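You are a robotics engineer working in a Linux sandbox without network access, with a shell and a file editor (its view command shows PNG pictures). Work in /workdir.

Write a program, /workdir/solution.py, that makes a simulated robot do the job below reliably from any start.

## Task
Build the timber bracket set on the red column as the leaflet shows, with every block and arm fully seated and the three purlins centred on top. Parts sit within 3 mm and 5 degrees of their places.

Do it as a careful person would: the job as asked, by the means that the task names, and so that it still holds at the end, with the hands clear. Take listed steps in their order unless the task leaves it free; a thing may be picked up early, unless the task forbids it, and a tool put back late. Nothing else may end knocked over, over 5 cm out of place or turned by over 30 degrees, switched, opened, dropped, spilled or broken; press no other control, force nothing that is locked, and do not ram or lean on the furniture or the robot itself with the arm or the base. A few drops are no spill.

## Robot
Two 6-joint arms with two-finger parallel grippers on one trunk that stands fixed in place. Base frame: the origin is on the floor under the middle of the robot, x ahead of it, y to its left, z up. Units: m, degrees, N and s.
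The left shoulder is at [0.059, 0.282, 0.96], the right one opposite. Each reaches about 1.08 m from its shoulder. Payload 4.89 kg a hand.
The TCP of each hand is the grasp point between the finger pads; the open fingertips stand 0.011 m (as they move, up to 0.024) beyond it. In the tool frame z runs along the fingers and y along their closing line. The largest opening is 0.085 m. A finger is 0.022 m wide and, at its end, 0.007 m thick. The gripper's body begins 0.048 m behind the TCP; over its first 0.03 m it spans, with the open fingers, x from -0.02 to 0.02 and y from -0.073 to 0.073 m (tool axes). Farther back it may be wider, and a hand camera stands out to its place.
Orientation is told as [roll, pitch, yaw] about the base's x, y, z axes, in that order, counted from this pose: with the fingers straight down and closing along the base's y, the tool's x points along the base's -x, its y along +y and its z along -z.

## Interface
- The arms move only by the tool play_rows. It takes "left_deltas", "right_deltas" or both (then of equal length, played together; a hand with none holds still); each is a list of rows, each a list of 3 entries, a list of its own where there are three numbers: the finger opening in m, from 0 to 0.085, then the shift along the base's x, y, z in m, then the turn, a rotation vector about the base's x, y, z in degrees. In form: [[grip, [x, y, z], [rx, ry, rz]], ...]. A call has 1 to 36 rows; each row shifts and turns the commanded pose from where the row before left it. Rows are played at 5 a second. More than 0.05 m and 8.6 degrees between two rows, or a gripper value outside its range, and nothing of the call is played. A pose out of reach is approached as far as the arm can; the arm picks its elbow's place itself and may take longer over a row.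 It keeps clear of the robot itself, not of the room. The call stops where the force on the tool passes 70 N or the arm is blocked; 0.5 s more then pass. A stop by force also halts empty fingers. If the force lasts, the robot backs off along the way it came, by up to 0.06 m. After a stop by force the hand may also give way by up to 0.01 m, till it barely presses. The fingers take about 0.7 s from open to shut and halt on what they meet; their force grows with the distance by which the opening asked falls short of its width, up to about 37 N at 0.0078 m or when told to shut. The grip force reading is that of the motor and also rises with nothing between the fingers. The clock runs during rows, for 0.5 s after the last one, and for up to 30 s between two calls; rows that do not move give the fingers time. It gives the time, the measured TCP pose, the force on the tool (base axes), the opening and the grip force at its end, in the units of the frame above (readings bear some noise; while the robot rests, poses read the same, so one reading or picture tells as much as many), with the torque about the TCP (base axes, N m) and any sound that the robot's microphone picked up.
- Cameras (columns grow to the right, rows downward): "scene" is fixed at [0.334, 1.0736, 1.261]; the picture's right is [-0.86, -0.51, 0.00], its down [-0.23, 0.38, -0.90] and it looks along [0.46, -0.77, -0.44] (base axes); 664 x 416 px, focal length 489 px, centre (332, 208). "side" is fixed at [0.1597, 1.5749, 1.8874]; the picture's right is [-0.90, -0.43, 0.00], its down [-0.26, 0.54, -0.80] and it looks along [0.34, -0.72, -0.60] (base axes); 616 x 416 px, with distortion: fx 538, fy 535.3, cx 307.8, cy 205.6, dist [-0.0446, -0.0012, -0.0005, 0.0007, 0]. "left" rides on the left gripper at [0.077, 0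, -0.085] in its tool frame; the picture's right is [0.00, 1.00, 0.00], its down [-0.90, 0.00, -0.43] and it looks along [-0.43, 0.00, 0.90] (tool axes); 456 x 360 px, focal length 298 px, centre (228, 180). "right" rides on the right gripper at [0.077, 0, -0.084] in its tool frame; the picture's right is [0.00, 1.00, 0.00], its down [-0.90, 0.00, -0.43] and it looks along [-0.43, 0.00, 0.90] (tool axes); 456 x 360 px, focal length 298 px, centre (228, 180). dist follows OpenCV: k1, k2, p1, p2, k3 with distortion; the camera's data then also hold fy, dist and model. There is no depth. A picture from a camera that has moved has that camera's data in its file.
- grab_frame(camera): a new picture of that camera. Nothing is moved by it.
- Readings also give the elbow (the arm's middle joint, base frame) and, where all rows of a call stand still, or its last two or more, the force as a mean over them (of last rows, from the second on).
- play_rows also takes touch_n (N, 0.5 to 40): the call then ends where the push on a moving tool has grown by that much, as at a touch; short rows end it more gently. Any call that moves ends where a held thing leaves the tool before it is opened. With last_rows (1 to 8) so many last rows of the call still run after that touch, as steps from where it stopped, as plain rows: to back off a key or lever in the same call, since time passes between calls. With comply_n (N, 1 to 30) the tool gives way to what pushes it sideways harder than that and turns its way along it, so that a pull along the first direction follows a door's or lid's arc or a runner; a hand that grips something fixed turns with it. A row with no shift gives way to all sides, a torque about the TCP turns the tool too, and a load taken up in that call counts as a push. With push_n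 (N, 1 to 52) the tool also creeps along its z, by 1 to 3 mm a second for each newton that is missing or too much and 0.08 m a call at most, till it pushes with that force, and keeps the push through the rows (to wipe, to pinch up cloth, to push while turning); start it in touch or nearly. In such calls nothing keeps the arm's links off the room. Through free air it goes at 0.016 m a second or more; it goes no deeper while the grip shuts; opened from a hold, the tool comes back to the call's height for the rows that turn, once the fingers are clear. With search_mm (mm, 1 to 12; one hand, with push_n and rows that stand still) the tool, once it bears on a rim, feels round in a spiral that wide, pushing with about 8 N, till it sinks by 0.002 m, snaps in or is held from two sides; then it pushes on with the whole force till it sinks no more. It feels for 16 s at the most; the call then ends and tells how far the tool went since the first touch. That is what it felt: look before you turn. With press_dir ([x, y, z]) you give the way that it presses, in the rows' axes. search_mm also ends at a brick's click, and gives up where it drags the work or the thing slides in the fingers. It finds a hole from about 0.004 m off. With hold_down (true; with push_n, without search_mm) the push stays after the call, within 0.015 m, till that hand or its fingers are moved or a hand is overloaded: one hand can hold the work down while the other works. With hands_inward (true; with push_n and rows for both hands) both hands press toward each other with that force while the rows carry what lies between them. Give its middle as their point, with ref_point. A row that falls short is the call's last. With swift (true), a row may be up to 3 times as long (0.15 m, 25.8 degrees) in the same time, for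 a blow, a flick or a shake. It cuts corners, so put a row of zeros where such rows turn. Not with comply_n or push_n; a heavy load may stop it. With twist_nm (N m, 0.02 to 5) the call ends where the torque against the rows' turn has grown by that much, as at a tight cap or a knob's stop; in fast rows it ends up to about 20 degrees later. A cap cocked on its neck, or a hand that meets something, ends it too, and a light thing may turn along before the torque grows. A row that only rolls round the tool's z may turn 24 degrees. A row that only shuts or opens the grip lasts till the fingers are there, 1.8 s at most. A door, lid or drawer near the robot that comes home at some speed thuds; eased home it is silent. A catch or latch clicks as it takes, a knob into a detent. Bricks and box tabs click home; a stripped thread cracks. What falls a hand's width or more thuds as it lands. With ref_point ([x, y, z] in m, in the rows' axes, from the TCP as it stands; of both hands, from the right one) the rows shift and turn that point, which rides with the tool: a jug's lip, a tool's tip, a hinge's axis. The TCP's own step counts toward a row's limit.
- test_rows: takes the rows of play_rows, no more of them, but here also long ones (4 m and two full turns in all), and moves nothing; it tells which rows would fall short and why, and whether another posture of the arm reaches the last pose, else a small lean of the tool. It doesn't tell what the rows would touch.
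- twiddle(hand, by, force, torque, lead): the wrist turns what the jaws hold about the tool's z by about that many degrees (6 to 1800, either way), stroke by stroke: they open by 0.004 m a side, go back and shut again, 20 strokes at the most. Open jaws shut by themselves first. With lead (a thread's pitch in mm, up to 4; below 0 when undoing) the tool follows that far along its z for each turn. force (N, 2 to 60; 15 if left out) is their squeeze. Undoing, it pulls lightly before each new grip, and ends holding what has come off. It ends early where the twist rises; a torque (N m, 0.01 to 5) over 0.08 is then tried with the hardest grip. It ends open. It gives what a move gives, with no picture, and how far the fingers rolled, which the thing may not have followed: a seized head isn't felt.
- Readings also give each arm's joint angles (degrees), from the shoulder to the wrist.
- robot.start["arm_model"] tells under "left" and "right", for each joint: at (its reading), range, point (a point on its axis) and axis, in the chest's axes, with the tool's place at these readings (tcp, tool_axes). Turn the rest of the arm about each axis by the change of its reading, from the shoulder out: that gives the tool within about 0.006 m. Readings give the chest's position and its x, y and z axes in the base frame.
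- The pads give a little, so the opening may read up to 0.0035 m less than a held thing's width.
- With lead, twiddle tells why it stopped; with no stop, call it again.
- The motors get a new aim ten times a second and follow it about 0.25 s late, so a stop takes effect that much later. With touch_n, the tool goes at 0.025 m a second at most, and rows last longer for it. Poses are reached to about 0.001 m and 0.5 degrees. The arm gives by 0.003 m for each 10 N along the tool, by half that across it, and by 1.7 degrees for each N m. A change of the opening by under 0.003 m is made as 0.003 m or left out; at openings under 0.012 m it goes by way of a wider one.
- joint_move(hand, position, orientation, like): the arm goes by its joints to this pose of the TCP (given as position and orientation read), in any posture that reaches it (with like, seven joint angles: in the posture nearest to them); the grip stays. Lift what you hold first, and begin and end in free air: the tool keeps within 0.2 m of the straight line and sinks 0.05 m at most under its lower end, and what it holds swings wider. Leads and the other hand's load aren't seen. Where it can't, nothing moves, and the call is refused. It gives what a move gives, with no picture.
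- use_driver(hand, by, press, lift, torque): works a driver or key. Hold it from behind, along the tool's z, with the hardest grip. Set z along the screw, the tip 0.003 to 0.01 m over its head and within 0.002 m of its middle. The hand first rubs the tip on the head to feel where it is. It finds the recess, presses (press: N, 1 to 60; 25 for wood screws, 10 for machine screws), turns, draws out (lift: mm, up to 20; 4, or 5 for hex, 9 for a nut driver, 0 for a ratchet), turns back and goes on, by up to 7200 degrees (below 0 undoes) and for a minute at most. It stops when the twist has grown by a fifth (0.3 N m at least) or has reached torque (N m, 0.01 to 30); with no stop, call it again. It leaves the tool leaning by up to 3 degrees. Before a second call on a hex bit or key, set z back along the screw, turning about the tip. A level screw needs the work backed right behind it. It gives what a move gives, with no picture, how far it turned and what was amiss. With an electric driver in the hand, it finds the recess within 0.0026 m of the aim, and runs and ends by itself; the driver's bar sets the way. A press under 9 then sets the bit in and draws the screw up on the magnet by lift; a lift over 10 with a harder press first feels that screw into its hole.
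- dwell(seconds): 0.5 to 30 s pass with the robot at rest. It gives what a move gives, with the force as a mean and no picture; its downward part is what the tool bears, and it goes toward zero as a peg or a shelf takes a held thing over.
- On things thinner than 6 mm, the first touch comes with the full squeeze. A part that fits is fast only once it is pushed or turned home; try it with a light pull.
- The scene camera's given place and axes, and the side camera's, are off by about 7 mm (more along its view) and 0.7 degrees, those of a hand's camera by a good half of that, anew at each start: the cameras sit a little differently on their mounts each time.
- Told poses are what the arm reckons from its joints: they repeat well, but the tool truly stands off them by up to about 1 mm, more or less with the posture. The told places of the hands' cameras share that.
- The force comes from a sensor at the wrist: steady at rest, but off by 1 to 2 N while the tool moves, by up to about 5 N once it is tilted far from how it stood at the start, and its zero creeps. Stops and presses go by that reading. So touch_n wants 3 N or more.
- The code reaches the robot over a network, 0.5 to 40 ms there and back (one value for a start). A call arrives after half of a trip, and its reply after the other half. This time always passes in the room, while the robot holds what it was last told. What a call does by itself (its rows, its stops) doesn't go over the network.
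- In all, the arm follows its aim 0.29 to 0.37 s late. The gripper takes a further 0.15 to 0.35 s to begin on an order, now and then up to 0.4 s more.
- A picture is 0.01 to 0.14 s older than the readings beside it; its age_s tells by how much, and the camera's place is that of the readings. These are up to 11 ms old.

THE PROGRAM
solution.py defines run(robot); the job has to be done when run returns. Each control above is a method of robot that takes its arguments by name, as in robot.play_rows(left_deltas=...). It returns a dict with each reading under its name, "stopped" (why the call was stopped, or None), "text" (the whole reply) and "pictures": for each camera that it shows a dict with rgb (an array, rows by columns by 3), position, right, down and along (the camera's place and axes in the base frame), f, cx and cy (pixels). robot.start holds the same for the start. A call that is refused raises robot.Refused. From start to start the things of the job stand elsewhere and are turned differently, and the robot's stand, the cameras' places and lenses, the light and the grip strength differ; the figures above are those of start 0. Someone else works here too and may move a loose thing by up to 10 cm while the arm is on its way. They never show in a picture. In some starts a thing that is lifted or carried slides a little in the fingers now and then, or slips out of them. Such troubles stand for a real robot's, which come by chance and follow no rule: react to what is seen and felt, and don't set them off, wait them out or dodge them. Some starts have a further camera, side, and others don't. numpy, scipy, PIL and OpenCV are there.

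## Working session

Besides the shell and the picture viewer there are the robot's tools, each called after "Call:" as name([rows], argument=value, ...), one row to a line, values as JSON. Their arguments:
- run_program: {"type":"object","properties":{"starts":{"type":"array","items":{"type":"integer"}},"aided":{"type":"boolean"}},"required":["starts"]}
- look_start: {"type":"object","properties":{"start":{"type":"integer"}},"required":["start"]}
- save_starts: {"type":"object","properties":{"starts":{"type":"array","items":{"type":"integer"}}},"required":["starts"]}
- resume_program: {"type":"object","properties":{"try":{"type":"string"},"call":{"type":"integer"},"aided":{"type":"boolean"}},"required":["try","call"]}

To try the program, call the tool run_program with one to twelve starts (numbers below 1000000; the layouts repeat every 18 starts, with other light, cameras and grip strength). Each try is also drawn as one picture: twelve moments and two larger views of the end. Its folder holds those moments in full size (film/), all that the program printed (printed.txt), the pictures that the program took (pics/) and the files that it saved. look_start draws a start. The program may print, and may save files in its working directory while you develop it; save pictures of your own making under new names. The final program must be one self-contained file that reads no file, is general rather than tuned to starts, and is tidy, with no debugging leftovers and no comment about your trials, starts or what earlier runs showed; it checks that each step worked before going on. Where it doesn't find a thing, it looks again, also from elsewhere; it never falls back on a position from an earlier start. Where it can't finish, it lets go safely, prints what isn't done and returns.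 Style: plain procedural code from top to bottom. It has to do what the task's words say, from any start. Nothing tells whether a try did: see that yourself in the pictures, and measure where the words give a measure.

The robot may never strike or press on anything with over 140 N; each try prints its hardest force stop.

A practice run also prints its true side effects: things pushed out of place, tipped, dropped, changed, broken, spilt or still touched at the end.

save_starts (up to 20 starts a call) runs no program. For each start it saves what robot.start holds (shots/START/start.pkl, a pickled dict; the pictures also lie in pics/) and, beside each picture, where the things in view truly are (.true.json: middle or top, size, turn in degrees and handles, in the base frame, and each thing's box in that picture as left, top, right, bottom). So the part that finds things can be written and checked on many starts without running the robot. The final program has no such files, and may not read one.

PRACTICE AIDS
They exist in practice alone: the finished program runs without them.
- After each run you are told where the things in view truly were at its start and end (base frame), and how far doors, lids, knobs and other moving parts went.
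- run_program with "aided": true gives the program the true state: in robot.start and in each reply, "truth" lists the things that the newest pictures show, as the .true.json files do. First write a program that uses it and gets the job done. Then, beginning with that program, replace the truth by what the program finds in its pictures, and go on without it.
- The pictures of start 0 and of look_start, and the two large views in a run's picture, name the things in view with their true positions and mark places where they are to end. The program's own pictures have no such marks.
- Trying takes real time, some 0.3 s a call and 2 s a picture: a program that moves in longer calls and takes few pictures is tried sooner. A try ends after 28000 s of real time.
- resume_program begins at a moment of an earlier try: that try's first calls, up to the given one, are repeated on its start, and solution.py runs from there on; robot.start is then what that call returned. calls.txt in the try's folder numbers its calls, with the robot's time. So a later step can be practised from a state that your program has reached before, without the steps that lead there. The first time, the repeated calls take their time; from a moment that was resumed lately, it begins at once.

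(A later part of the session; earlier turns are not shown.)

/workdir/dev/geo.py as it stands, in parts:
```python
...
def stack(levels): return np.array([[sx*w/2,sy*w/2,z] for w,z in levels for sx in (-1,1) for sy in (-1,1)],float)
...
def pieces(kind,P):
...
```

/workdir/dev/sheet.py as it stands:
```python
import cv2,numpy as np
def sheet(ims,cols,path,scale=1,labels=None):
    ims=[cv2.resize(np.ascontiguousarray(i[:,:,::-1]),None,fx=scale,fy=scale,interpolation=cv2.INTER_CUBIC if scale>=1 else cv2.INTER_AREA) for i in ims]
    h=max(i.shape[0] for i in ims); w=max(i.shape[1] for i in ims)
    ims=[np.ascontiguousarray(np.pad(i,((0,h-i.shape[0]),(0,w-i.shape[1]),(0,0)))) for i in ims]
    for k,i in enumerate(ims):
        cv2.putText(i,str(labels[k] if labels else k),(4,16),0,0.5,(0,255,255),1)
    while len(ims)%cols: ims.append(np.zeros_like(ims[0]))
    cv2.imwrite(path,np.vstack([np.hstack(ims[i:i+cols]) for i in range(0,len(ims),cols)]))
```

Call:
run_program(starts=[4,5,6,7,8,9,10,11,12,13,14,15])

```text
start 4: the program ran to its end; ended at 64 s after 43 calls; force stops 0; side effects: none; picture: runs/010_start4/film.png
truly, at the start (base frame, m): large cap block middle [0.976, 0.6, 0.759], turned -57.0 degrees; short bracket arm middle [0.657, 0.154, 0.759], turned -83.0 degrees; crossing bracket arm middle [0.73, 0.099, 0.758], turned -94.0 degrees; cross slotted block middle [0.94, -0.297, 0.751], turned 160.0 degrees; cross slotted block middle [0.683, -0.183, 0.751], turned 47.0 degrees; bearing block middle [0.719, -0.102, 0.751], turned 119.0 degrees; bearing block middle [0.731, -0.261, 0.751], turned -140.0 degrees; long bracket arm middle [0.807, 0.367, 0.759], turned -2.0 degrees; short bracket arm middle [1.005, 0.076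, 0.758], turned -155.0 degrees; short bracket arm middle [0.817, -0.04, 0.758], turned 64.0 degrees; beaked cross beam middle [0.811, 0.431, 0.755], turned 4.0 degrees; bearing block middle [0.849, -0.188, 0.751], turned -80.0 degrees; bearing block middle [0.776, -0.169, 0.751], turned -41.0 degrees; bearing block middle [0.934, -0.112, 0.751], turned -89.0 degrees; bearing block middle [0.738, -0.041, 0.751], turned 70.0 degrees; bearing block middle [0.858, -0.301, 0.751], turned 161.0 degrees
truly, at the end (base frame, m): large cap block middle [0.976, 0.6, 0.759], turned -57.0 degrees; short bracket arm middle [0.657, 0.154, 0.759], turned -83.0 degrees; crossing bracket arm middle [0.73, 0.099, 0.758], turned -94.0 degrees; cross slotted block middle [0.94, -0.297, 0.751], turned 160.0 degrees; cross slotted block middle [0.683, -0.183, 0.751], turned 47.0 degrees; bearing block middle [0.719, -0.102, 0.751], turned 119.0 degrees; bearing block middle [0.731, -0.261, 0.751], turned -140.0 degrees; long bracket arm middle [0.807, 0.367, 0.759], turned -2.0 degrees; short bracket arm middle [1.005, 0.076, 0.758], turned -155.0 degrees; short bracket arm middle [0.817, -0.04, 0.758], turned 64.0 degrees; beaked cross beam middle [0.811, 0.431, 0.755], turned 4.0 degrees; bearing block middle [0.849, -0.188, 0.751], turned -80.0 degrees; bearing block middle [0.776, -0.169, 0.751], turned -41.0 degrees; bearing block middle [0.934, -0.112, 0.751], turned -89.0 degrees; bearing block middle [0.738, -0.041, 0.751], turned 70.0 degrees; bearing block middle [0.858, -0.301, 0.751], turned 161.0 degrees

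start 5: the program ran to its end; ended at 65 s after 43 calls; force stops 0; side effects: none; picture: runs/010_start5/film.png
truly, at the start (base frame, m): large cap block middle [0.827, 0.607, 0.759], turned 12.0 degrees; short bracket arm middle [0.683, 0.191, 0.759], turned -90.0 degrees; crossing bracket arm middle [0.805, -0.009, 0.758], turned -164.0 degrees; cross slotted block middle [0.756, -0.203, 0.751], turned 141.0 degrees; cross slotted block middle [0.995, -0.114, 0.751], turned 175.0 degrees; bearing block middle [0.875, -0.32, 0.751], turned -91.0 degrees; bearing block middle [0.838, -0.235, 0.751], turned -149.0 degrees; long bracket arm middle [0.877, 0.193, 0.758], turned 144.0 degrees; short bracket arm middle [1.011, -0.309, 0.758], turned 127.0 degrees; short bracket arm middle [0.985, 0.015, 0.758], turned -161.0 degrees; beaked cross beam middle [0.826, 0.422, 0.755], turned -1.0 degrees; bearing block middle [0.927, -0.115, 0.751], turned 61.0 degrees; bearing block middle [0.813, -0.118, 0.751], turned 55.0 degrees; bearing block middle [0.744, -0.266, 0.751], turned -171.0 degrees; bearing block middle [0.914, -0.216, 0.751], turned 8.0 degrees; bearing block middle [0.704, 0.078, 0.751], turned -78.0 degrees
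truly, at the end (base frame, m): large cap block middle [0.827, 0.607, 0.759], turned 12.0 degrees; short bracket arm middle [0.683, 0.191, 0.759], turned -90.0 degrees; crossing bracket arm middle [0.805, -0.009, 0.758], turned -164.0 degrees; cross slotted block middle [0.756, -0.203, 0.751], turned 141.0 degrees; cross slotted block middle [0.995, -0.114, 0.751], turned 175.0 degrees; bearing block middle [0.875, -0.32, 0.751], turned -91.0 degrees; bearing block middle [0.838, -0.235, 0.751], turned -149.0 degrees; long bracket arm middle [0.877, 0.193, 0.758], turned 144.0 degrees; short bracket arm middle [1.011, -0.309, 0.758], turned 127.0 degrees; short bracket arm middle [0.985, 0.015, 0.758], turned -161.0 degrees; beaked cross beam middle [0.826, 0.422, 0.755], turned -1.0 degrees; bearing block middle [0.927, -0.115, 0.751], turned 61.0 degrees; bearing block middle [0.813, -0.118, 0.751], turned 55.0 degrees; bearing block middle [0.744, -0.266, 0.751], turned -171.0 degrees; bearing block middle [0.914, -0.216, 0.751], turned 8.0 degrees; bearing block middle [0.704, 0.078, 0.751], turned -78.0 degrees

start 6: the program ran to its end; ended at 64 s after 43 calls; force stops 0; side effects: none; picture: runs/010_start6/film.png
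truly, at the start (base frame, m): large cap block middle [0.89, 0.455, 0.759], turned -68.0 degrees; short bracket arm middle [0.684, 0.162, 0.758], turned 31.0 degrees; crossing bracket arm middle [0.824, -0.1, 0.758], turned 96.0 degrees; cross slotted block middle [0.648, -0.254, 0.751], turned 61.0 degrees; cross slotted block middle [0.632, -0.156, 0.751], turned 132.0 degrees; bearing block middle [0.908, -0.354, 0.751], turned -47.0 degrees; bearing block middle [0.63, -0.333, 0.751], turned -44.0 degrees; long bracket arm middle [0.743, 0.328, 0.759], turned 4.0 degrees; short bracket arm middle [0.961, -0.21, 0.758], turned -81.0 degrees; short bracket arm middle [0.742, -0.151, 0.758], turned -99.0 degrees; beaked cross beam middle [0.72, 0.391, 0.755], turned 1.0 degrees; bearing block middle [0.725, -0.299, 0.751], turned -118.0 degrees; bearing block middle [0.798, -0.413, 0.751], turned -160.0 degrees; bearing block middle [0.736, -0.03, 0.751], turned 107.0 degrees; bearing block middle [0.954, -0.091, 0.751], turned 157.0 degrees; bearing block middle [0.652, -0.078, 0.751], turned -16.0 degrees
truly, at the end (base frame, m): large cap block middle [0.89, 0.455, 0.759], turned -68.0 degrees; short bracket arm middle [0.684, 0.162, 0.758], turned 31.0 degrees; crossing bracket arm middle [0.824, -0.1, 0.758], turned 96.0 degrees; cross slotted block middle [0.648, -0.254, 0.751], turned 61.0 degrees; cross slotted block middle [0.632, -0.156, 0.751], turned 132.0 degrees; bearing block middle [0.908, -0.354, 0.751], turned -47.0 degrees; bearing block middle [0.63, -0.333, 0.751], turned -44.0 degrees; long bracket arm middle [0.743, 0.328, 0.759], turned 4.0 degrees; short bracket arm middle [0.961, -0.21, 0.758], turned -81.0 degrees; short bracket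 arm middle [0.742, -0.151, 0.758], turned -99.0 degrees; beaked cross beam middle [0.72, 0.391, 0.755], turned 1.0 degrees; bearing block middle [0.725, -0.299, 0.751], turned -118.0 degrees; bearing block middle [0.798, -0.413, 0.751], turned -160.0 degrees; bearing block middle [0.736, -0.03, 0.751], turned 107.0 degrees; bearing block middle [0.954, -0.091, 0.751], turned 157.0 degrees; bearing block middle [0.652, -0.078, 0.751], turned -16.0 degrees

start 7: the program ran to its end; ended at 64 s after 43 calls; force stops 0; side effects: none; picture: runs/010_start7/film.png
truly, at the start (base frame, m): large cap block middle [0.916, 0.581, 0.759], turned -56.0 degrees; short bracket arm middle [0.822, 0.242, 0.758], turned 172.0 degrees; crossing bracket arm middle [0.659, 0.191, 0.758], turned -131.0 degrees; cross slotted block middle [0.596, -0.127, 0.751], turned 7.0 degrees; cross slotted block middle [0.69, -0.382, 0.751], turned 14.0 degrees; bearing block middle [0.711, -0.17, 0.751], turned -98.0 degrees; bearing block middle [0.82, -0.177, 0.751], turned -155.0 degrees; long bracket arm middle [0.771, 0.379, 0.758], turned 174.0 degrees; short bracket arm middle [0.876, -0.085, 0.759], turned 4.0 degrees; short bracket arm middle [0.826, -0.011, 0.758], turned -10.0 degrees; beaked cross beam middle [0.74, 0.43, 0.755], turned 0.0 degrees; bearing block middle [0.702, -0.052, 0.751], turned 99.0 degrees; bearing block middle [0.617, -0.322, 0.751], turned -63.0 degrees; bearing block middle [0.968, -0.219, 0.751], turned -75.0 degrees; bearing block middle [0.617, -0.013, 0.751], turned 74.0 degrees; bearing block middle [0.672, -0.247, 0.751], turned 31.0 degrees
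truly, at the end (base frame, m): large cap block middle [0.916, 0.581, 0.759], turned -56.0 degrees; short bracket arm middle [0.822, 0.242, 0.758], turned 172.0 degrees; crossing bracket arm middle [0.659, 0.191, 0.758], turned -131.0 degrees; cross slotted block middle [0.596, -0.127, 0.751], turned 7.0 degrees; cross slotted block middle [0.69, -0.382, 0.751], turned 14.0 degrees; bearing block middle [0.711, -0.17, 0.751], turned -98.0 degrees; bearing block middle [0.82, -0.177, 0.751], turned -155.0 degrees; long bracket arm middle [0.771, 0.379, 0.758], turned 174.0 degrees; short bracket arm middle [0.876, -0.085, 0.759], turned 4.0 degrees; short bracket arm middle [0.826, -0.011, 0.758], turned -10.0 degrees; beaked cross beam middle [0.74, 0.43, 0.755], turned 0.0 degrees; bearing block middle [0.702, -0.052, 0.751], turned 99.0 degrees; bearing block middle [0.617, -0.322, 0.751], turned -63.0 degrees; bearing block middle [0.968, -0.219, 0.751], turned -75.0 degrees; bearing block middle [0.617, -0.013, 0.751], turned 74.0 degrees; bearing block middle [0.672, -0.247, 0.751], turned 31.0 degrees

start 8: the program ran to its end; ended at 66 s after 43 calls; force stops 0; side effects: none; picture: runs/010_start8/film.png
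truly, at the start (base frame, m): large cap block middle [0.696, 0.486, 0.759], turned 135.0 degrees; short bracket arm middle [0.713, 0.131, 0.758], turned -4.0 degrees; crossing bracket arm middle [0.679, 0.012, 0.758], turned 95.0 degrees; cross slotted block middle [0.898, -0.121, 0.751], turned 145.0 degrees; cross slotted block middle [0.735, -0.349, 0.751], turned 2.0 degrees; bearing block middle [0.925, -0.255, 0.751], turned 73.0 degrees; bearing block middle [0.613, -0.274, 0.751], turned -98.0 degrees; long bracket arm middle [0.758, 0.283, 0.759], turned 3.0 degrees; short bracket arm middle [0.767, -0.23, 0.759], turned 0.0 degrees; short bracket arm middle [0.714, -0.154, 0.759], turned 8.0 degrees; beaked cross beam middle [0.781, 0.338, 0.755], turned 1.0 degrees; bearing block middle [0.67, -0.327, 0.751], turned 75.0 degrees; bearing block middle [0.79, -0.473, 0.751], turned 84.0 degrees; bearing block middle [0.706, -0.426, 0.751], turned -175.0 degrees; bearing block middle [0.947, 0.04, 0.751], turned -52.0 degrees; bearing block middle [0.623, -0.4, 0.751], turned -90.0 degrees
truly, at the end (base frame, m): large cap block middle [0.696, 0.486, 0.759], turned 135.0 degrees; short bracket arm middle [0.713, 0.131, 0.758], turned -4.0 degrees; crossing bracket arm middle [0.679, 0.012, 0.758], turned 95.0 degrees; cross slotted block middle [0.898, -0.121, 0.751], turned 145.0 degrees; cross slotted block middle [0.735, -0.349, 0.751], turned 2.0 degrees; bearing block middle [0.925, -0.255, 0.751], turned 73.0 degrees; bearing block middle [0.613, -0.274, 0.751], turned -98.0 degrees; long bracket arm middle [0.758, 0.283, 0.759], turned 3.0 degrees; short bracket arm middle [0.767, -0.23, 0.759], turned 0.0 degrees; short bracket arm middle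 [0.714, -0.154, 0.759], turned 8.0 degrees; beaked cross beam middle [0.781, 0.338, 0.755], turned 1.0 degrees; bearing block middle [0.67, -0.327, 0.751], turned 75.0 degrees; bearing block middle [0.79, -0.473, 0.751], turned 84.0 degrees; bearing block middle [0.706, -0.426, 0.751], turned -175.0 degrees; bearing block middle [0.947, 0.04, 0.751], turned -52.0 degrees; bearing block middle [0.623, -0.4, 0.751], turned -90.0 degrees

start 9: the program ran to its end; ended at 64 s after 43 calls; force stops 0; side effects: none; picture: runs/010_start9/film.png
truly, at the start (base frame, m): large cap block middle [0.903, 0.416, 0.759], turned 85.0 degrees; short bracket arm middle [0.719, 0.183, 0.758], turned -179.0 degrees; crossing bracket arm middle [0.664, -0.007, 0.758], turned -74.0 degrees; cross slotted block middle [0.672, -0.351, 0.751], turned 157.0 degrees; cross slotted block middle [0.801, -0.187, 0.751], turned -31.0 degrees; bearing block middle [1.004, -0.158, 0.751], turned 21.0 degrees; bearing block middle [0.874, -0.344, 0.751], turned 135.0 degrees; long bracket arm middle [0.82, 0.329, 0.759], turned 5.0 degrees; short bracket arm middle [0.67, -0.228, 0.758], turned -95.0 degrees; short bracket arm middle [0.898, 0.127, 0.758], turned -52.0 degrees; beaked cross beam middle [0.74, 0.41, 0.755], turned -12.0 degrees; bearing block middle [0.781, -0.306, 0.751], turned 152.0 degrees; bearing block middle [0.608, -0.146, 0.751], turned 104.0 degrees; bearing block middle [0.859, -0.064, 0.751], turned -82.0 degrees; bearing block middle [0.595, -0.083, 0.751], turned -18.0 degrees; bearing block middle [0.756, -0.059, 0.751], turned 155.0 degrees
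truly, at the end (base frame, m): large cap block middle [0.903, 0.416, 0.759], turned 85.0 degrees; short bracket arm middle [0.719, 0.183, 0.758], turned -179.0 degrees; crossing bracket arm middle [0.664, -0.007, 0.758], turned -74.0 degrees; cross slotted block middle [0.672, -0.351, 0.751], turned 157.0 degrees; cross slotted block middle [0.801, -0.187, 0.751], turned -31.0 degrees; bearing block middle [1.004, -0.158, 0.751], turned 21.0 degrees; bearing block middle [0.874, -0.344, 0.751], turned 135.0 degrees; long bracket arm middle [0.82, 0.329, 0.759], turned 5.0 degrees; short bracket arm middle [0.67, -0.228, 0.758], turned -95.0 degrees; short bracket arm middle [0.898, 0.127, 0.758], turned -52.0 degrees; beaked cross beam middle [0.74, 0.41, 0.755], turned -12.0 degrees; bearing block middle [0.781, -0.306, 0.751], turned 152.0 degrees; bearing block middle [0.608, -0.146, 0.751], turned 104.0 degrees; bearing block middle [0.859, -0.064, 0.751], turned -82.0 degrees; bearing block middle [0.595, -0.083, 0.751], turned -18.0 degrees; bearing block middle [0.756, -0.059, 0.751], turned 155.0 degrees

start 10: the program ran to its end; ended at 65 s after 43 calls; force stops 0; side effects: none; picture: runs/010_start10/film.png
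truly, at the start (base frame, m): large cap block middle [0.776, 0.199, 0.759], turned 14.0 degrees; short bracket arm middle [0.654, 0.179, 0.758], turned 122.0 degrees; crossing bracket arm middle [0.955, -0.094, 0.758], turned 85.0 degrees; cross slotted block middle [0.659, -0.424, 0.751], turned 178.0 degrees; cross slotted block middle [0.634, -0.322, 0.751], turned 64.0 degrees; bearing block middle [0.629, 0.022, 0.751], turned -169.0 degrees; bearing block middle [0.623, -0.132, 0.751], turned 14.0 degrees; long bracket arm middle [0.726, 0.425, 0.758], turned 175.0 degrees; short bracket arm middle [0.836, -0.163, 0.758], turned 17.0 degrees; short bracket arm middle [0.698, -0.167, 0.758], turned 105.0 degrees; beaked cross beam middle [0.746, 0.297, 0.755], turned -176.0 degrees; bearing block middle [0.717, -0.34, 0.751], turned -4.0 degrees; bearing block middle [1.003, -0.272, 0.751], turned 66.0 degrees; bearing block middle [0.736, -0.049, 0.751], turned -68.0 degrees; bearing block middle [1.023, -0.135, 0.751], turned -12.0 degrees; bearing block middle [0.85, -0.084, 0.751], turned -7.0 degrees
truly, at the end (base frame, m): large cap block middle [0.776, 0.199, 0.759], turned 14.0 degrees; short bracket arm middle [0.654, 0.179, 0.758], turned 122.0 degrees; crossing bracket arm middle [0.955, -0.094, 0.758], turned 85.0 degrees; cross slotted block middle [0.659, -0.424, 0.751], turned 178.0 degrees; cross slotted block middle [0.634, -0.322, 0.751], turned 64.0 degrees; bearing block middle [0.629, 0.022, 0.751], turned -169.0 degrees; bearing block middle [0.623, -0.132, 0.751], turned 14.0 degrees; long bracket arm middle [0.726, 0.425, 0.758], turned 175.0 degrees; short bracket arm middle [0.836, -0.163, 0.758], turned 17.0 degrees; short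 bracket arm middle [0.698, -0.167, 0.758], turned 105.0 degrees; beaked cross beam middle [0.746, 0.297, 0.755], turned -176.0 degrees; bearing block middle [0.717, -0.34, 0.751], turned -4.0 degrees; bearing block middle [1.003, -0.272, 0.751], turned 66.0 degrees; bearing block middle [0.736, -0.049, 0.751], turned -68.0 degrees; bearing block middle [1.023, -0.135, 0.751], turned -12.0 degrees; bearing block middle [0.85, -0.084, 0.751], turned -7.0 degrees

start 11: the program ran to its end; ended at 66 s after 43 calls; force stops 0; side effects: none; picture: runs/010_start11/film.png
truly, at the start (base frame, m): large cap block middle [0.936, 0.481, 0.759], turned -118.0 degrees; short bracket arm middle [0.709, 0.139, 0.758], turned -180.0 degrees; crossing bracket arm middle [0.652, -0.013, 0.758], turned -106.0 degrees; cross slotted block middle [0.702, -0.295, 0.751], turned 94.0 degrees; cross slotted block middle [0.92, -0.038, 0.751], turned 152.0 degrees; bearing block middle [0.648, -0.159, 0.751], turned 75.0 degrees; bearing block middle [0.742, -0.478, 0.751], turned -94.0 degrees; long bracket arm middle [0.77, 0.275, 0.759], turned 3.0 degrees; short bracket arm middle [1.041, -0.276, 0.758], turned -27.0 degrees; short bracket arm middle [0.857, -0.261, 0.758], turned -81.0 degrees; beaked cross beam middle [0.751, 0.344, 0.755], turned -1.0 degrees; bearing block middle [0.619, -0.282, 0.751], turned -140.0 degrees; bearing block middle [0.795, -0.191, 0.751], turned 6.0 degrees; bearing block middle [0.712, -0.408, 0.751], turned -108.0 degrees; bearing block middle [0.824, -0.127, 0.751], turned -150.0 degrees; bearing block middle [0.761, -0.099, 0.751], turned 64.0 degrees
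truly, at the end (base frame, m): large cap block middle [0.936, 0.481, 0.759], turned -118.0 degrees; short bracket arm middle [0.709, 0.139, 0.758], turned -180.0 degrees; crossing bracket arm middle [0.652, -0.013, 0.758], turned -106.0 degrees; cross slotted block middle [0.702, -0.295, 0.751], turned 94.0 degrees; cross slotted block middle [0.92, -0.038, 0.751], turned 152.0 degrees; bearing block middle [0.648, -0.159, 0.751], turned 75.0 degrees; bearing block middle [0.742, -0.478, 0.751], turned -94.0 degrees; long bracket arm middle [0.77, 0.275, 0.759], turned 3.0 degrees; short bracket arm middle [1.041, -0.276, 0.758], turned -27.0 degrees; short bracket arm middle [0.857, -0.261, 0.758], turned -81.0 degrees; beaked cross beam middle [0.751, 0.344, 0.755], turned -1.0 degrees; bearing block middle [0.619, -0.282, 0.751], turned -140.0 degrees; bearing block middle [0.795, -0.191, 0.751], turned 6.0 degrees; bearing block middle [0.712, -0.408, 0.751], turned -108.0 degrees; bearing block middle [0.824, -0.127, 0.751], turned -150.0 degrees; bearing block middle [0.761, -0.099, 0.751], turned 64.0 degrees

start 12: the program ran to its end; ended at 66 s after 43 calls; force stops 0; side effects: none; picture: runs/010_start12/film.png
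truly, at the start (base frame, m): large cap block middle [0.915, 0.426, 0.759], turned -98.0 degrees; short bracket arm middle [0.63, 0.028, 0.758], turned 95.0 degrees; crossing bracket arm middle [0.684, -0.114, 0.758], turned -166.0 degrees; cross slotted block middle [0.798, -0.253, 0.751], turned -87.0 degrees; cross slotted block middle [0.902, -0.012, 0.751], turned -51.0 degrees; bearing block middle [0.727, -0.37, 0.751], turned 12.0 degrees; bearing block middle [0.939, -0.154, 0.751], turned -96.0 degrees; long bracket arm middle [0.796, 0.345, 0.759], turned -2.0 degrees; short bracket arm middle [0.956, -0.098, 0.758], turned 175.0 degrees; short bracket arm middle [0.647, -0.311, 0.758], turned -63.0 degrees; beaked cross beam middle [0.701, 0.41, 0.755], turned 174.0 degrees; bearing block middle [0.841, -0.104, 0.751], turned 4.0 degrees; bearing block middle [0.739, -0.248, 0.751], turned -175.0 degrees; bearing block middle [0.635, -0.425, 0.751], turned 91.0 degrees; bearing block middle [0.786, -0.415, 0.751], turned -30.0 degrees; bearing block middle [0.991, -0.252, 0.751], turned 57.0 degrees
truly, at the end (base frame, m): large cap block middle [0.915, 0.426, 0.759], turned -98.0 degrees; short bracket arm middle [0.63, 0.028, 0.758], turned 95.0 degrees; crossing bracket arm middle [0.684, -0.114, 0.758], turned -166.0 degrees; cross slotted block middle [0.798, -0.253, 0.751], turned -87.0 degrees; cross slotted block middle [0.902, -0.012, 0.751], turned -51.0 degrees; bearing block middle [0.727, -0.37, 0.751], turned 12.0 degrees; bearing block middle [0.939, -0.154, 0.751], turned -96.0 degrees; long bracket arm middle [0.796, 0.345, 0.759], turned -2.0 degrees; short bracket arm middle [0.956, -0.098, 0.758], turned 175.0 degrees; short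 bracket arm middle [0.647, -0.311, 0.758], turned -63.0 degrees; beaked cross beam middle [0.701, 0.41, 0.755], turned 174.0 degrees; bearing block middle [0.841, -0.104, 0.751], turned 4.0 degrees; bearing block middle [0.739, -0.248, 0.751], turned -175.0 degrees; bearing block middle [0.635, -0.425, 0.751], turned 91.0 degrees; bearing block middle [0.786, -0.415, 0.751], turned -30.0 degrees; bearing block middle [0.991, -0.252, 0.751], turned 57.0 degrees

start 13: the program ran to its end; ended at 65 s after 43 calls; force stops 0; side effects: none; picture: runs/010_start13/film.png
truly, at the start (base frame, m): large cap block middle [0.91, 0.6, 0.759], turned -158.0 degrees; short bracket arm middle [0.67, 0.186, 0.758], turned 94.0 degrees; crossing bracket arm middle [0.651, -0.057, 0.758], turned 89.0 degrees; cross slotted block middle [0.713, -0.059, 0.751], turned 77.0 degrees; cross slotted block middle [1.063, -0.145, 0.751], turned 14.0 degrees; bearing block middle [0.655, -0.176, 0.751], turned 27.0 degrees; bearing block middle [1.001, -0.061, 0.751], turned -32.0 degrees; long bracket arm middle [0.823, 0.337, 0.759], turned -3.0 degrees; short bracket arm middle [0.807, -0.151, 0.758], turned 7.0 degrees; short bracket arm middle [0.851, -0.042, 0.758], turned 49.0 degrees; beaked cross beam middle [0.807, 0.423, 0.755], turned 13.0 degrees; bearing block middle [0.693, -0.315, 0.751], turned -39.0 degrees; bearing block middle [0.932, -0.172, 0.751], turned 44.0 degrees; bearing block middle [0.938, -0.25, 0.751], turned -151.0 degrees; bearing block middle [1.008, -0.262, 0.751], turned -61.0 degrees; bearing block middle [0.724, 0.025, 0.751], turned 157.0 degrees
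truly, at the end (base frame, m): large cap block middle [0.91, 0.6, 0.759], turned -158.0 degrees; short bracket arm middle [0.67, 0.186, 0.758], turned 94.0 degrees; crossing bracket arm middle [0.651, -0.057, 0.758], turned 89.0 degrees; cross slotted block middle [0.713, -0.059, 0.751], turned 77.0 degrees; cross slotted block middle [1.063, -0.145, 0.751], turned 14.0 degrees; bearing block middle [0.655, -0.176, 0.751], turned 27.0 degrees; bearing block middle [1.001, -0.061, 0.751], turned -32.0 degrees; long bracket arm middle [0.823, 0.337, 0.759], turned -3.0 degrees; short bracket arm middle [0.807, -0.151, 0.758], turned 7.0 degrees; short bracket arm middle [0.851, -0.042, 0.758], turned 49.0 degrees; beaked cross beam middle [0.807, 0.423, 0.755], turned 13.0 degrees; bearing block middle [0.693, -0.315, 0.751], turned -39.0 degrees; bearing block middle [0.932, -0.172, 0.751], turned 44.0 degrees; bearing block middle [0.938, -0.25, 0.751], turned -151.0 degrees; bearing block middle [1.008, -0.262, 0.751], turned -61.0 degrees; bearing block middle [0.724, 0.025, 0.751], turned 157.0 degrees

start 14: the program ran to its end; ended at 65 s after 43 calls; force stops 0; side effects: none; picture: runs/010_start14/film.png
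truly, at the start (base frame, m): large cap block middle [0.696, 0.501, 0.759], turned 96.0 degrees; short bracket arm middle [0.7, 0.082, 0.758], turned 101.0 degrees; crossing bracket arm middle [0.876, 0.177, 0.758], turned -4.0 degrees; cross slotted block middle [0.737, -0.117, 0.751], turned -141.0 degrees; cross slotted block middle [0.803, -0.376, 0.751], turned 129.0 degrees; bearing block middle [0.714, -0.034, 0.751], turned 86.0 degrees; bearing block middle [0.804, -0.136, 0.751], turned 79.0 degrees; long bracket arm middle [0.79, 0.278, 0.759], turned -2.0 degrees; short bracket arm middle [1.021, -0.28, 0.758], turned 80.0 degrees; short bracket arm middle [0.859, -0.144, 0.758], turned -92.0 degrees; beaked cross beam middle [0.805, 0.32, 0.755], turned -1.0 degrees; bearing block middle [0.69, -0.303, 0.751], turned -85.0 degrees; bearing block middle [0.78, -0.452, 0.751], turned -155.0 degrees; bearing block middle [0.961, -0.078, 0.751], turned -129.0 degrees; bearing block middle [0.911, -0.173, 0.751], turned 18.0 degrees; bearing block middle [0.771, -0.277, 0.751], turned 127.0 degrees
truly, at the end (base frame, m): large cap block middle [0.696, 0.501, 0.759], turned 96.0 degrees; short bracket arm middle [0.7, 0.082, 0.758], turned 101.0 degrees; crossing bracket arm middle [0.876, 0.177, 0.758], turned -4.0 degrees; cross slotted block middle [0.737, -0.117, 0.751], turned -141.0 degrees; cross slotted block middle [0.803, -0.376, 0.751], turned 129.0 degrees; bearing block middle [0.714, -0.034, 0.751], turned 86.0 degrees; bearing block middle [0.804, -0.136, 0.751], turned 79.0 degrees; long bracket arm middle [0.79, 0.278, 0.759], turned -2.0 degrees; short bracket arm middle [1.021, -0.28, 0.758], turned 80.0 degrees; short bracket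 arm middle [0.859, -0.144, 0.758], turned -92.0 degrees; beaked cross beam middle [0.805, 0.32, 0.755], turned -1.0 degrees; bearing block middle [0.69, -0.303, 0.751], turned -85.0 degrees; bearing block middle [0.78, -0.452, 0.751], turned -155.0 degrees; bearing block middle [0.961, -0.078, 0.751], turned -129.0 degrees; bearing block middle [0.911, -0.173, 0.751], turned 18.0 degrees; bearing block middle [0.771, -0.277, 0.751], turned 127.0 degrees

start 15: the program ran to its end; ended at 65 s after 43 calls; force stops 0; side effects: none; picture: runs/010_start15/film.png
truly, at the start (base frame, m): large cap block middle [0.854, 0.398, 0.759], turned 6.0 degrees; short bracket arm middle [0.695, 0.08, 0.758], turned 9.0 degrees; crossing bracket arm middle [0.874, 0.079, 0.758], turned -37.0 degrees; cross slotted block middle [0.999, -0.33, 0.751], turned -78.0 degrees; cross slotted block middle [0.89, -0.342, 0.751], turned 17.0 degrees; bearing block middle [0.698, -0.465, 0.751], turned 4.0 degrees; bearing block middle [0.816, -0.367, 0.751], turned -133.0 degrees; long bracket arm middle [0.773, 0.219, 0.759], turned 1.0 degrees; short bracket arm middle [0.651, -0.185, 0.758], turned 104.0 degrees; short bracket arm middle [0.73, -0.355, 0.758], turned -119.0 degrees; beaked cross beam middle [0.736, 0.319, 0.755], turned 4.0 degrees; bearing block middle [0.994, -0.185, 0.751], turned -65.0 degrees; bearing block middle [0.904, -0.469, 0.751], turned -144.0 degrees; bearing block middle [0.843, -0.485, 0.751], turned 3.0 degrees; bearing block middle [0.761, -0.478, 0.751], turned -23.0 degrees; bearing block middle [0.822, -0.295, 0.751], turned -54.0 degrees
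truly, at the end (base frame, m): large cap block middle [0.854, 0.398, 0.759], turned 6.0 degrees; short bracket arm middle [0.695, 0.08, 0.758], turned 9.0 degrees; crossing bracket arm middle [0.874, 0.079, 0.758], turned -37.0 degrees; cross slotted block middle [0.999, -0.33, 0.751], turned -78.0 degrees; cross slotted block middle [0.89, -0.342, 0.751], turned 17.0 degrees; bearing block middle [0.698, -0.465, 0.751], turned 4.0 degrees; bearing block middle [0.816, -0.367, 0.751], turned -133.0 degrees; long bracket arm middle [0.773, 0.219, 0.759], turned 1.0 degrees; short bracket arm middle [0.651, -0.185, 0.758], turned 104.0 degrees; short bracket arm middle [0.73, -0.355, 0.758], turned -119.0 degrees; beaked cross beam middle [0.736, 0.319, 0.755], turned 4.0 degrees; bearing block middle [0.994, -0.185, 0.751], turned -65.0 degrees; bearing block middle [0.904, -0.469, 0.751], turned -144.0 degrees; bearing block middle [0.843, -0.485, 0.751], turned 3.0 degrees; bearing block middle [0.761, -0.478, 0.751], turned -23.0 degrees; bearing block middle [0.822, -0.295, 0.751], turned -54.0 degrees
```

```bash
cd /workdir/dev; cat > src/a.py <<'E'
"""Builds the timber bracket set on the red column, in the leaflet's order.

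All parts are found and followed in the hand cameras by fitting their edges. Each part is
held just over its joint, lined up by pictures and then lowered without pressing on the
loose stack. Lengths are in mm, angles in degrees; a pose is a 4 x 4 matrix in the base frame.
"""
from types import SimpleNamespace

import cv2
import numpy as np
from scipy.linalg import block_diag
from scipy.spatial import ConvexHull, cKDTree
from scipy.spatial.transform import Rotation

SIDE = {"left": 1, "right": -1}
DOWN = np.diag([-1.0, 1.0, -1.0])
RAD = np.pi / 180
world = SimpleNamespace()


class Trouble(Exception):
    """A step that did not work."""


# ---------------------------------------------------------------- poses

def turn(x=0, y=0, z=0):
    return Rotation.from_euler("xyz", [x, y, z], degrees=True).as_matrix()


def frame(rotation=np.eye(3), place=(0, 0, 0)):
    pose = np.eye(4)
    pose[:3, :3], pose[:3, 3] = rotation, place
    return pose


def inverse(pose):
    return frame(pose[:3, :3].T, -pose[:3, :3].T @ pose[:3, 3])


def apply(pose, points):
    return points @ pose[:3, :3].T + pose[:3, 3]


def moved(pose, change):
    """The pose shifted by change[:3] and turned about its own origin by the vector change[3:]."""
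    spin = cv2.Rodrigues(np.asarray(change[3:], float) * RAD)[0]
    return frame(spin @ pose[:3, :3], pose[:3, 3] + change[:3])


def difference(goal, pose):
    """The change that moves pose to goal."""
    spin = Rotation.from_matrix(goal[:3, :3] @ pose[:3, :3].T).as_rotvec(degrees=True)
    return np.r_[goal[:3, 3] - pose[:3, 3], spin]


def raised(pose, height):
    return frame(pose[:3, :3], pose[:3, 3] + [0, 0, height])


def yaw_of(pose):
    return np.arctan2(pose[1, 0], pose[0, 0]) / RAD


def wrap(angle, period=360):
    return (angle + period / 2) % period - period / 2


def unit(vectors):
    return vectors / np.maximum(np.linalg.norm(vectors, axis=-1, keepdims=True), 1e-9)


# ---------------------------------------------------------------- shapes
# A shape is a list of convex pieces. Its origin is the middle of its underside, and x runs
# along its length or its slot.

def box(x0, x1, y0, y1, z0, z1):
    return np.array([[x, y, z] for x in (x0, x1) for y in (y0, y1) for z in (z0, z1)], float)


def bar(profile):
    return np.array([[x, y, z] for x, z in profile for y in (-10, 10)], float)


def both_ends(*pieces):
    return [piece * [end, 1, 1] for piece in pieces for end in (1, -1)]


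def arm_shape(half, tenon, notch_up):
    curve = [(half - 34 + 34 * np.sin(a), 18.5 * (1 - np.cos(a))) for a in np.linspace(0, np.pi / 2, 9)]
    web = box(-10.3, 10.3, -10, 10, 0, 15) + [0, 0, 0 if notch_up else 15]
    return [web] + both_ends(bar([(10.3, 30), (10.3, 0), *curve, (half, 30)]),
                             box(tenon - 5, tenon + 5, -5, 5, 30, 37))


def block_shape(half, foot, waist, floor, height, crossed):
    body = np.vstack([box(-foot, foot, -foot, foot, 0, 0), box(-half, half, -half, half, waist, floor)])
    ear = box(10.3 if crossed else -half, half, 10.3, half, floor, height)
    ears = [ear, ear * [1, -1, 1]]
    return [body] + (both_ends(*ears) if crossed else ears)


def beam_shape():
    beak = bar([(72.3, 0), (95, 0), (115, 16.5), (103, 30), (72.3, 30)])
    return [box(-72.3, 72.3, -10, 10, 15, 30)] + both_ends(beak, box(10.3, 51.7, -10, 10, 0, 15))


def column_shape():
    drum = np.array([[r * np.cos(a), r * np.sin(a), z] for a in np.arange(40) * np.pi / 20
                     for r, z in ((30, 11), (30, 52), (27, 60))])
    return [box(-65, 65, -65, 65, 0, 11), drum, box(-9, 9, -9, 9, 60, 71)]


SHAPES = {
    "column": column_shape(),
    "cap block": block_shape(28, 20, 15, 24, 39, True),
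    "bearing block": block_shape(17, 12.5, 9, 14, 23, False),
    "cross slotted block": block_shape(19, 14, 9, 14, 23, True),
    "short arm": arm_shape(77, 62, True),
    "crossing arm": arm_shape(77, 62, False),
    "long arm": arm_shape(135, 120, True),
    "beam": beam_shape(),
    "short purlin": [box(-95, 95, -10, 10, 0, 20)],
    "long purlin": [box(-150, 150, -10, 10, 0, 20)],
}


def solid_of(pieces):
    """The bounding planes of all pieces, and where each piece's planes begin."""
    planes = [np.unique(ConvexHull(piece).equations.round(5) + 0.0, axis=0) for piece in pieces]
    return SimpleNamespace(planes=np.vstack(planes), corners=np.vstack(pieces),
                           starts=np.cumsum([0] + [len(p) for p in planes[:-1]]))


def inside(solid, points):
    depth = points @ solid.planes[:, :3].T + solid.planes[:, 3]
    return (np.maximum.reduceat(depth, solid.starts, axis=-1) < 1e-3).any(-1)


def model_of(pieces):
    """A shape with points along its edges, for pictures, and through its body, for clearance."""
    model, samples = solid_of(pieces), []
    for piece in pieces:
        hull = ConvexHull(piece)
        for face, neighbours in enumerate(hull.neighbors):
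            for other in neighbours[neighbours > face]:
                normals = hull.equations[[face, other], :3]
                if normals[0] @ normals[1] < 0.99999:
                    a, b = piece[np.intersect1d(hull.simplices[face], hull.simplices[other])]
                    count = max(1, int(np.linalg.norm(b - a) / 1.3))
                    samples += [[a + (b - a) * (k + 0.5) / count, unit(b - a), *normals] for k in range(count)]
    point, along, one, two = np.array(samples).transpose(1, 0, 2)
    angles = (np.arange(36)[:, None] + 0.5) * 10 * RAD
    ring = one[:, None] * np.cos(angles) + np.cross(along, one)[:, None] * np.sin(angles)
    filled = inside(model, point[:, None] + 0.1 * ring).sum(1)
    smooth = (one * two).sum(1) > 0.93
    keep = np.where(smooth, filled <= 19, (filled < 36) & (filled != 18))
    model.edges = [part[keep] for part in (point, along, one, two, smooth)]
    model.low, model.high = model.corners.min(0), model.corners.max(0)
    axes = [np.linspace(a, b, int((b - a) / 7) + 2) for a, b in zip(model.low, model.high)]
    grid = np.stack(np.meshgrid(*axes), -1).reshape(-1, 3)
    model.body = np.vstack([grid[inside(model, grid)], point[keep][::4], model.corners])
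    return model


MODELS = {kind: model_of(pieces) for kind, pieces in SHAPES.items()}


def fingertip(opening):
    """How far the fingertips stand beyond the TCP."""
    return 24 - 13 * (opening / 85) ** 2


def gripper_boxes(opening):
    """Fingers, knuckles, body and camera in the tool frame, as (lowest, highest) corners."""
    half, tip = opening / 2, fingertip(opening)
    finger = [((-11, half, tip - 20), (11, half + 8, tip)),
              ((-12, half, tip - 40), (12, half + 12, tip - 20)),
              ((-15, half, tip - 62), (15, half + 30, tip - 36)),
              ((-20, 0, -110), (20, max(64, half + 31), -42))]
    mirrored = [((a[0], -b[1], a[2]), (b[0], -a[1], b[2])) for a, b in finger]
    return np.array(finger + mirrored + [((-40, -44, -250), (40, 44, -72)), ((30, -20, -130), (102, 20, -70))])
E
cat > t_grip.py <<'E'
exec(open('src/a.py').read())
import pickle
from sheet import sheet
g=pickle.load(open('exp2.pkl','rb'))
P,O,E,K,intr=pickle.load(open('fit.pkl','rb'))
ims=[]
for i,who in ((10,'right'),(11,'right'),(12,'right'),(13,'right'),(14,'right'),(15,'right'),(16,'right'),(7,'right'),(8,'right')):
    tag,hand,r,pic=g[i]
    C=frame(np.c_[pic['right'],pic['down'],pic['along']],pic['position']*1000)@frame(Rotation.from_rotvec(E[hand][3:]).as_matrix(),E[hand][:3])
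    T=frame(turn(*r[who+'_orientation'])@DOWN,np.array(r[who+'_position'])*1000)
    im=cv2.resize(pic['rgb'],None,fx=2,fy=2); im=(255*(im/255.)**.6).astype(np.uint8)
    for k,(a,b) in enumerate(gripper_boxes(r[who+'_grip_width']*1000)):
        if hand==who and k>7: continue
        q=apply(inverse(C)@T,box(a[0],b[0],a[1],b[1],a[2],b[2])); q[:,2]=np.maximum(q[:,2],3)
        uv=(q[:,:2]/q[:,2:]*297.8+[228,180])*2
        cv2.polylines(im,[cv2.convexHull(uv.astype(np.int32))],True,(255,255,0),1)
    ims.append(im)
sheet(ims,3,'a.png',0.7)
E
time python3 t_grip.py
```

```text
real	0m1.032s
user	0m1.072s
sys	0m0.184s
```

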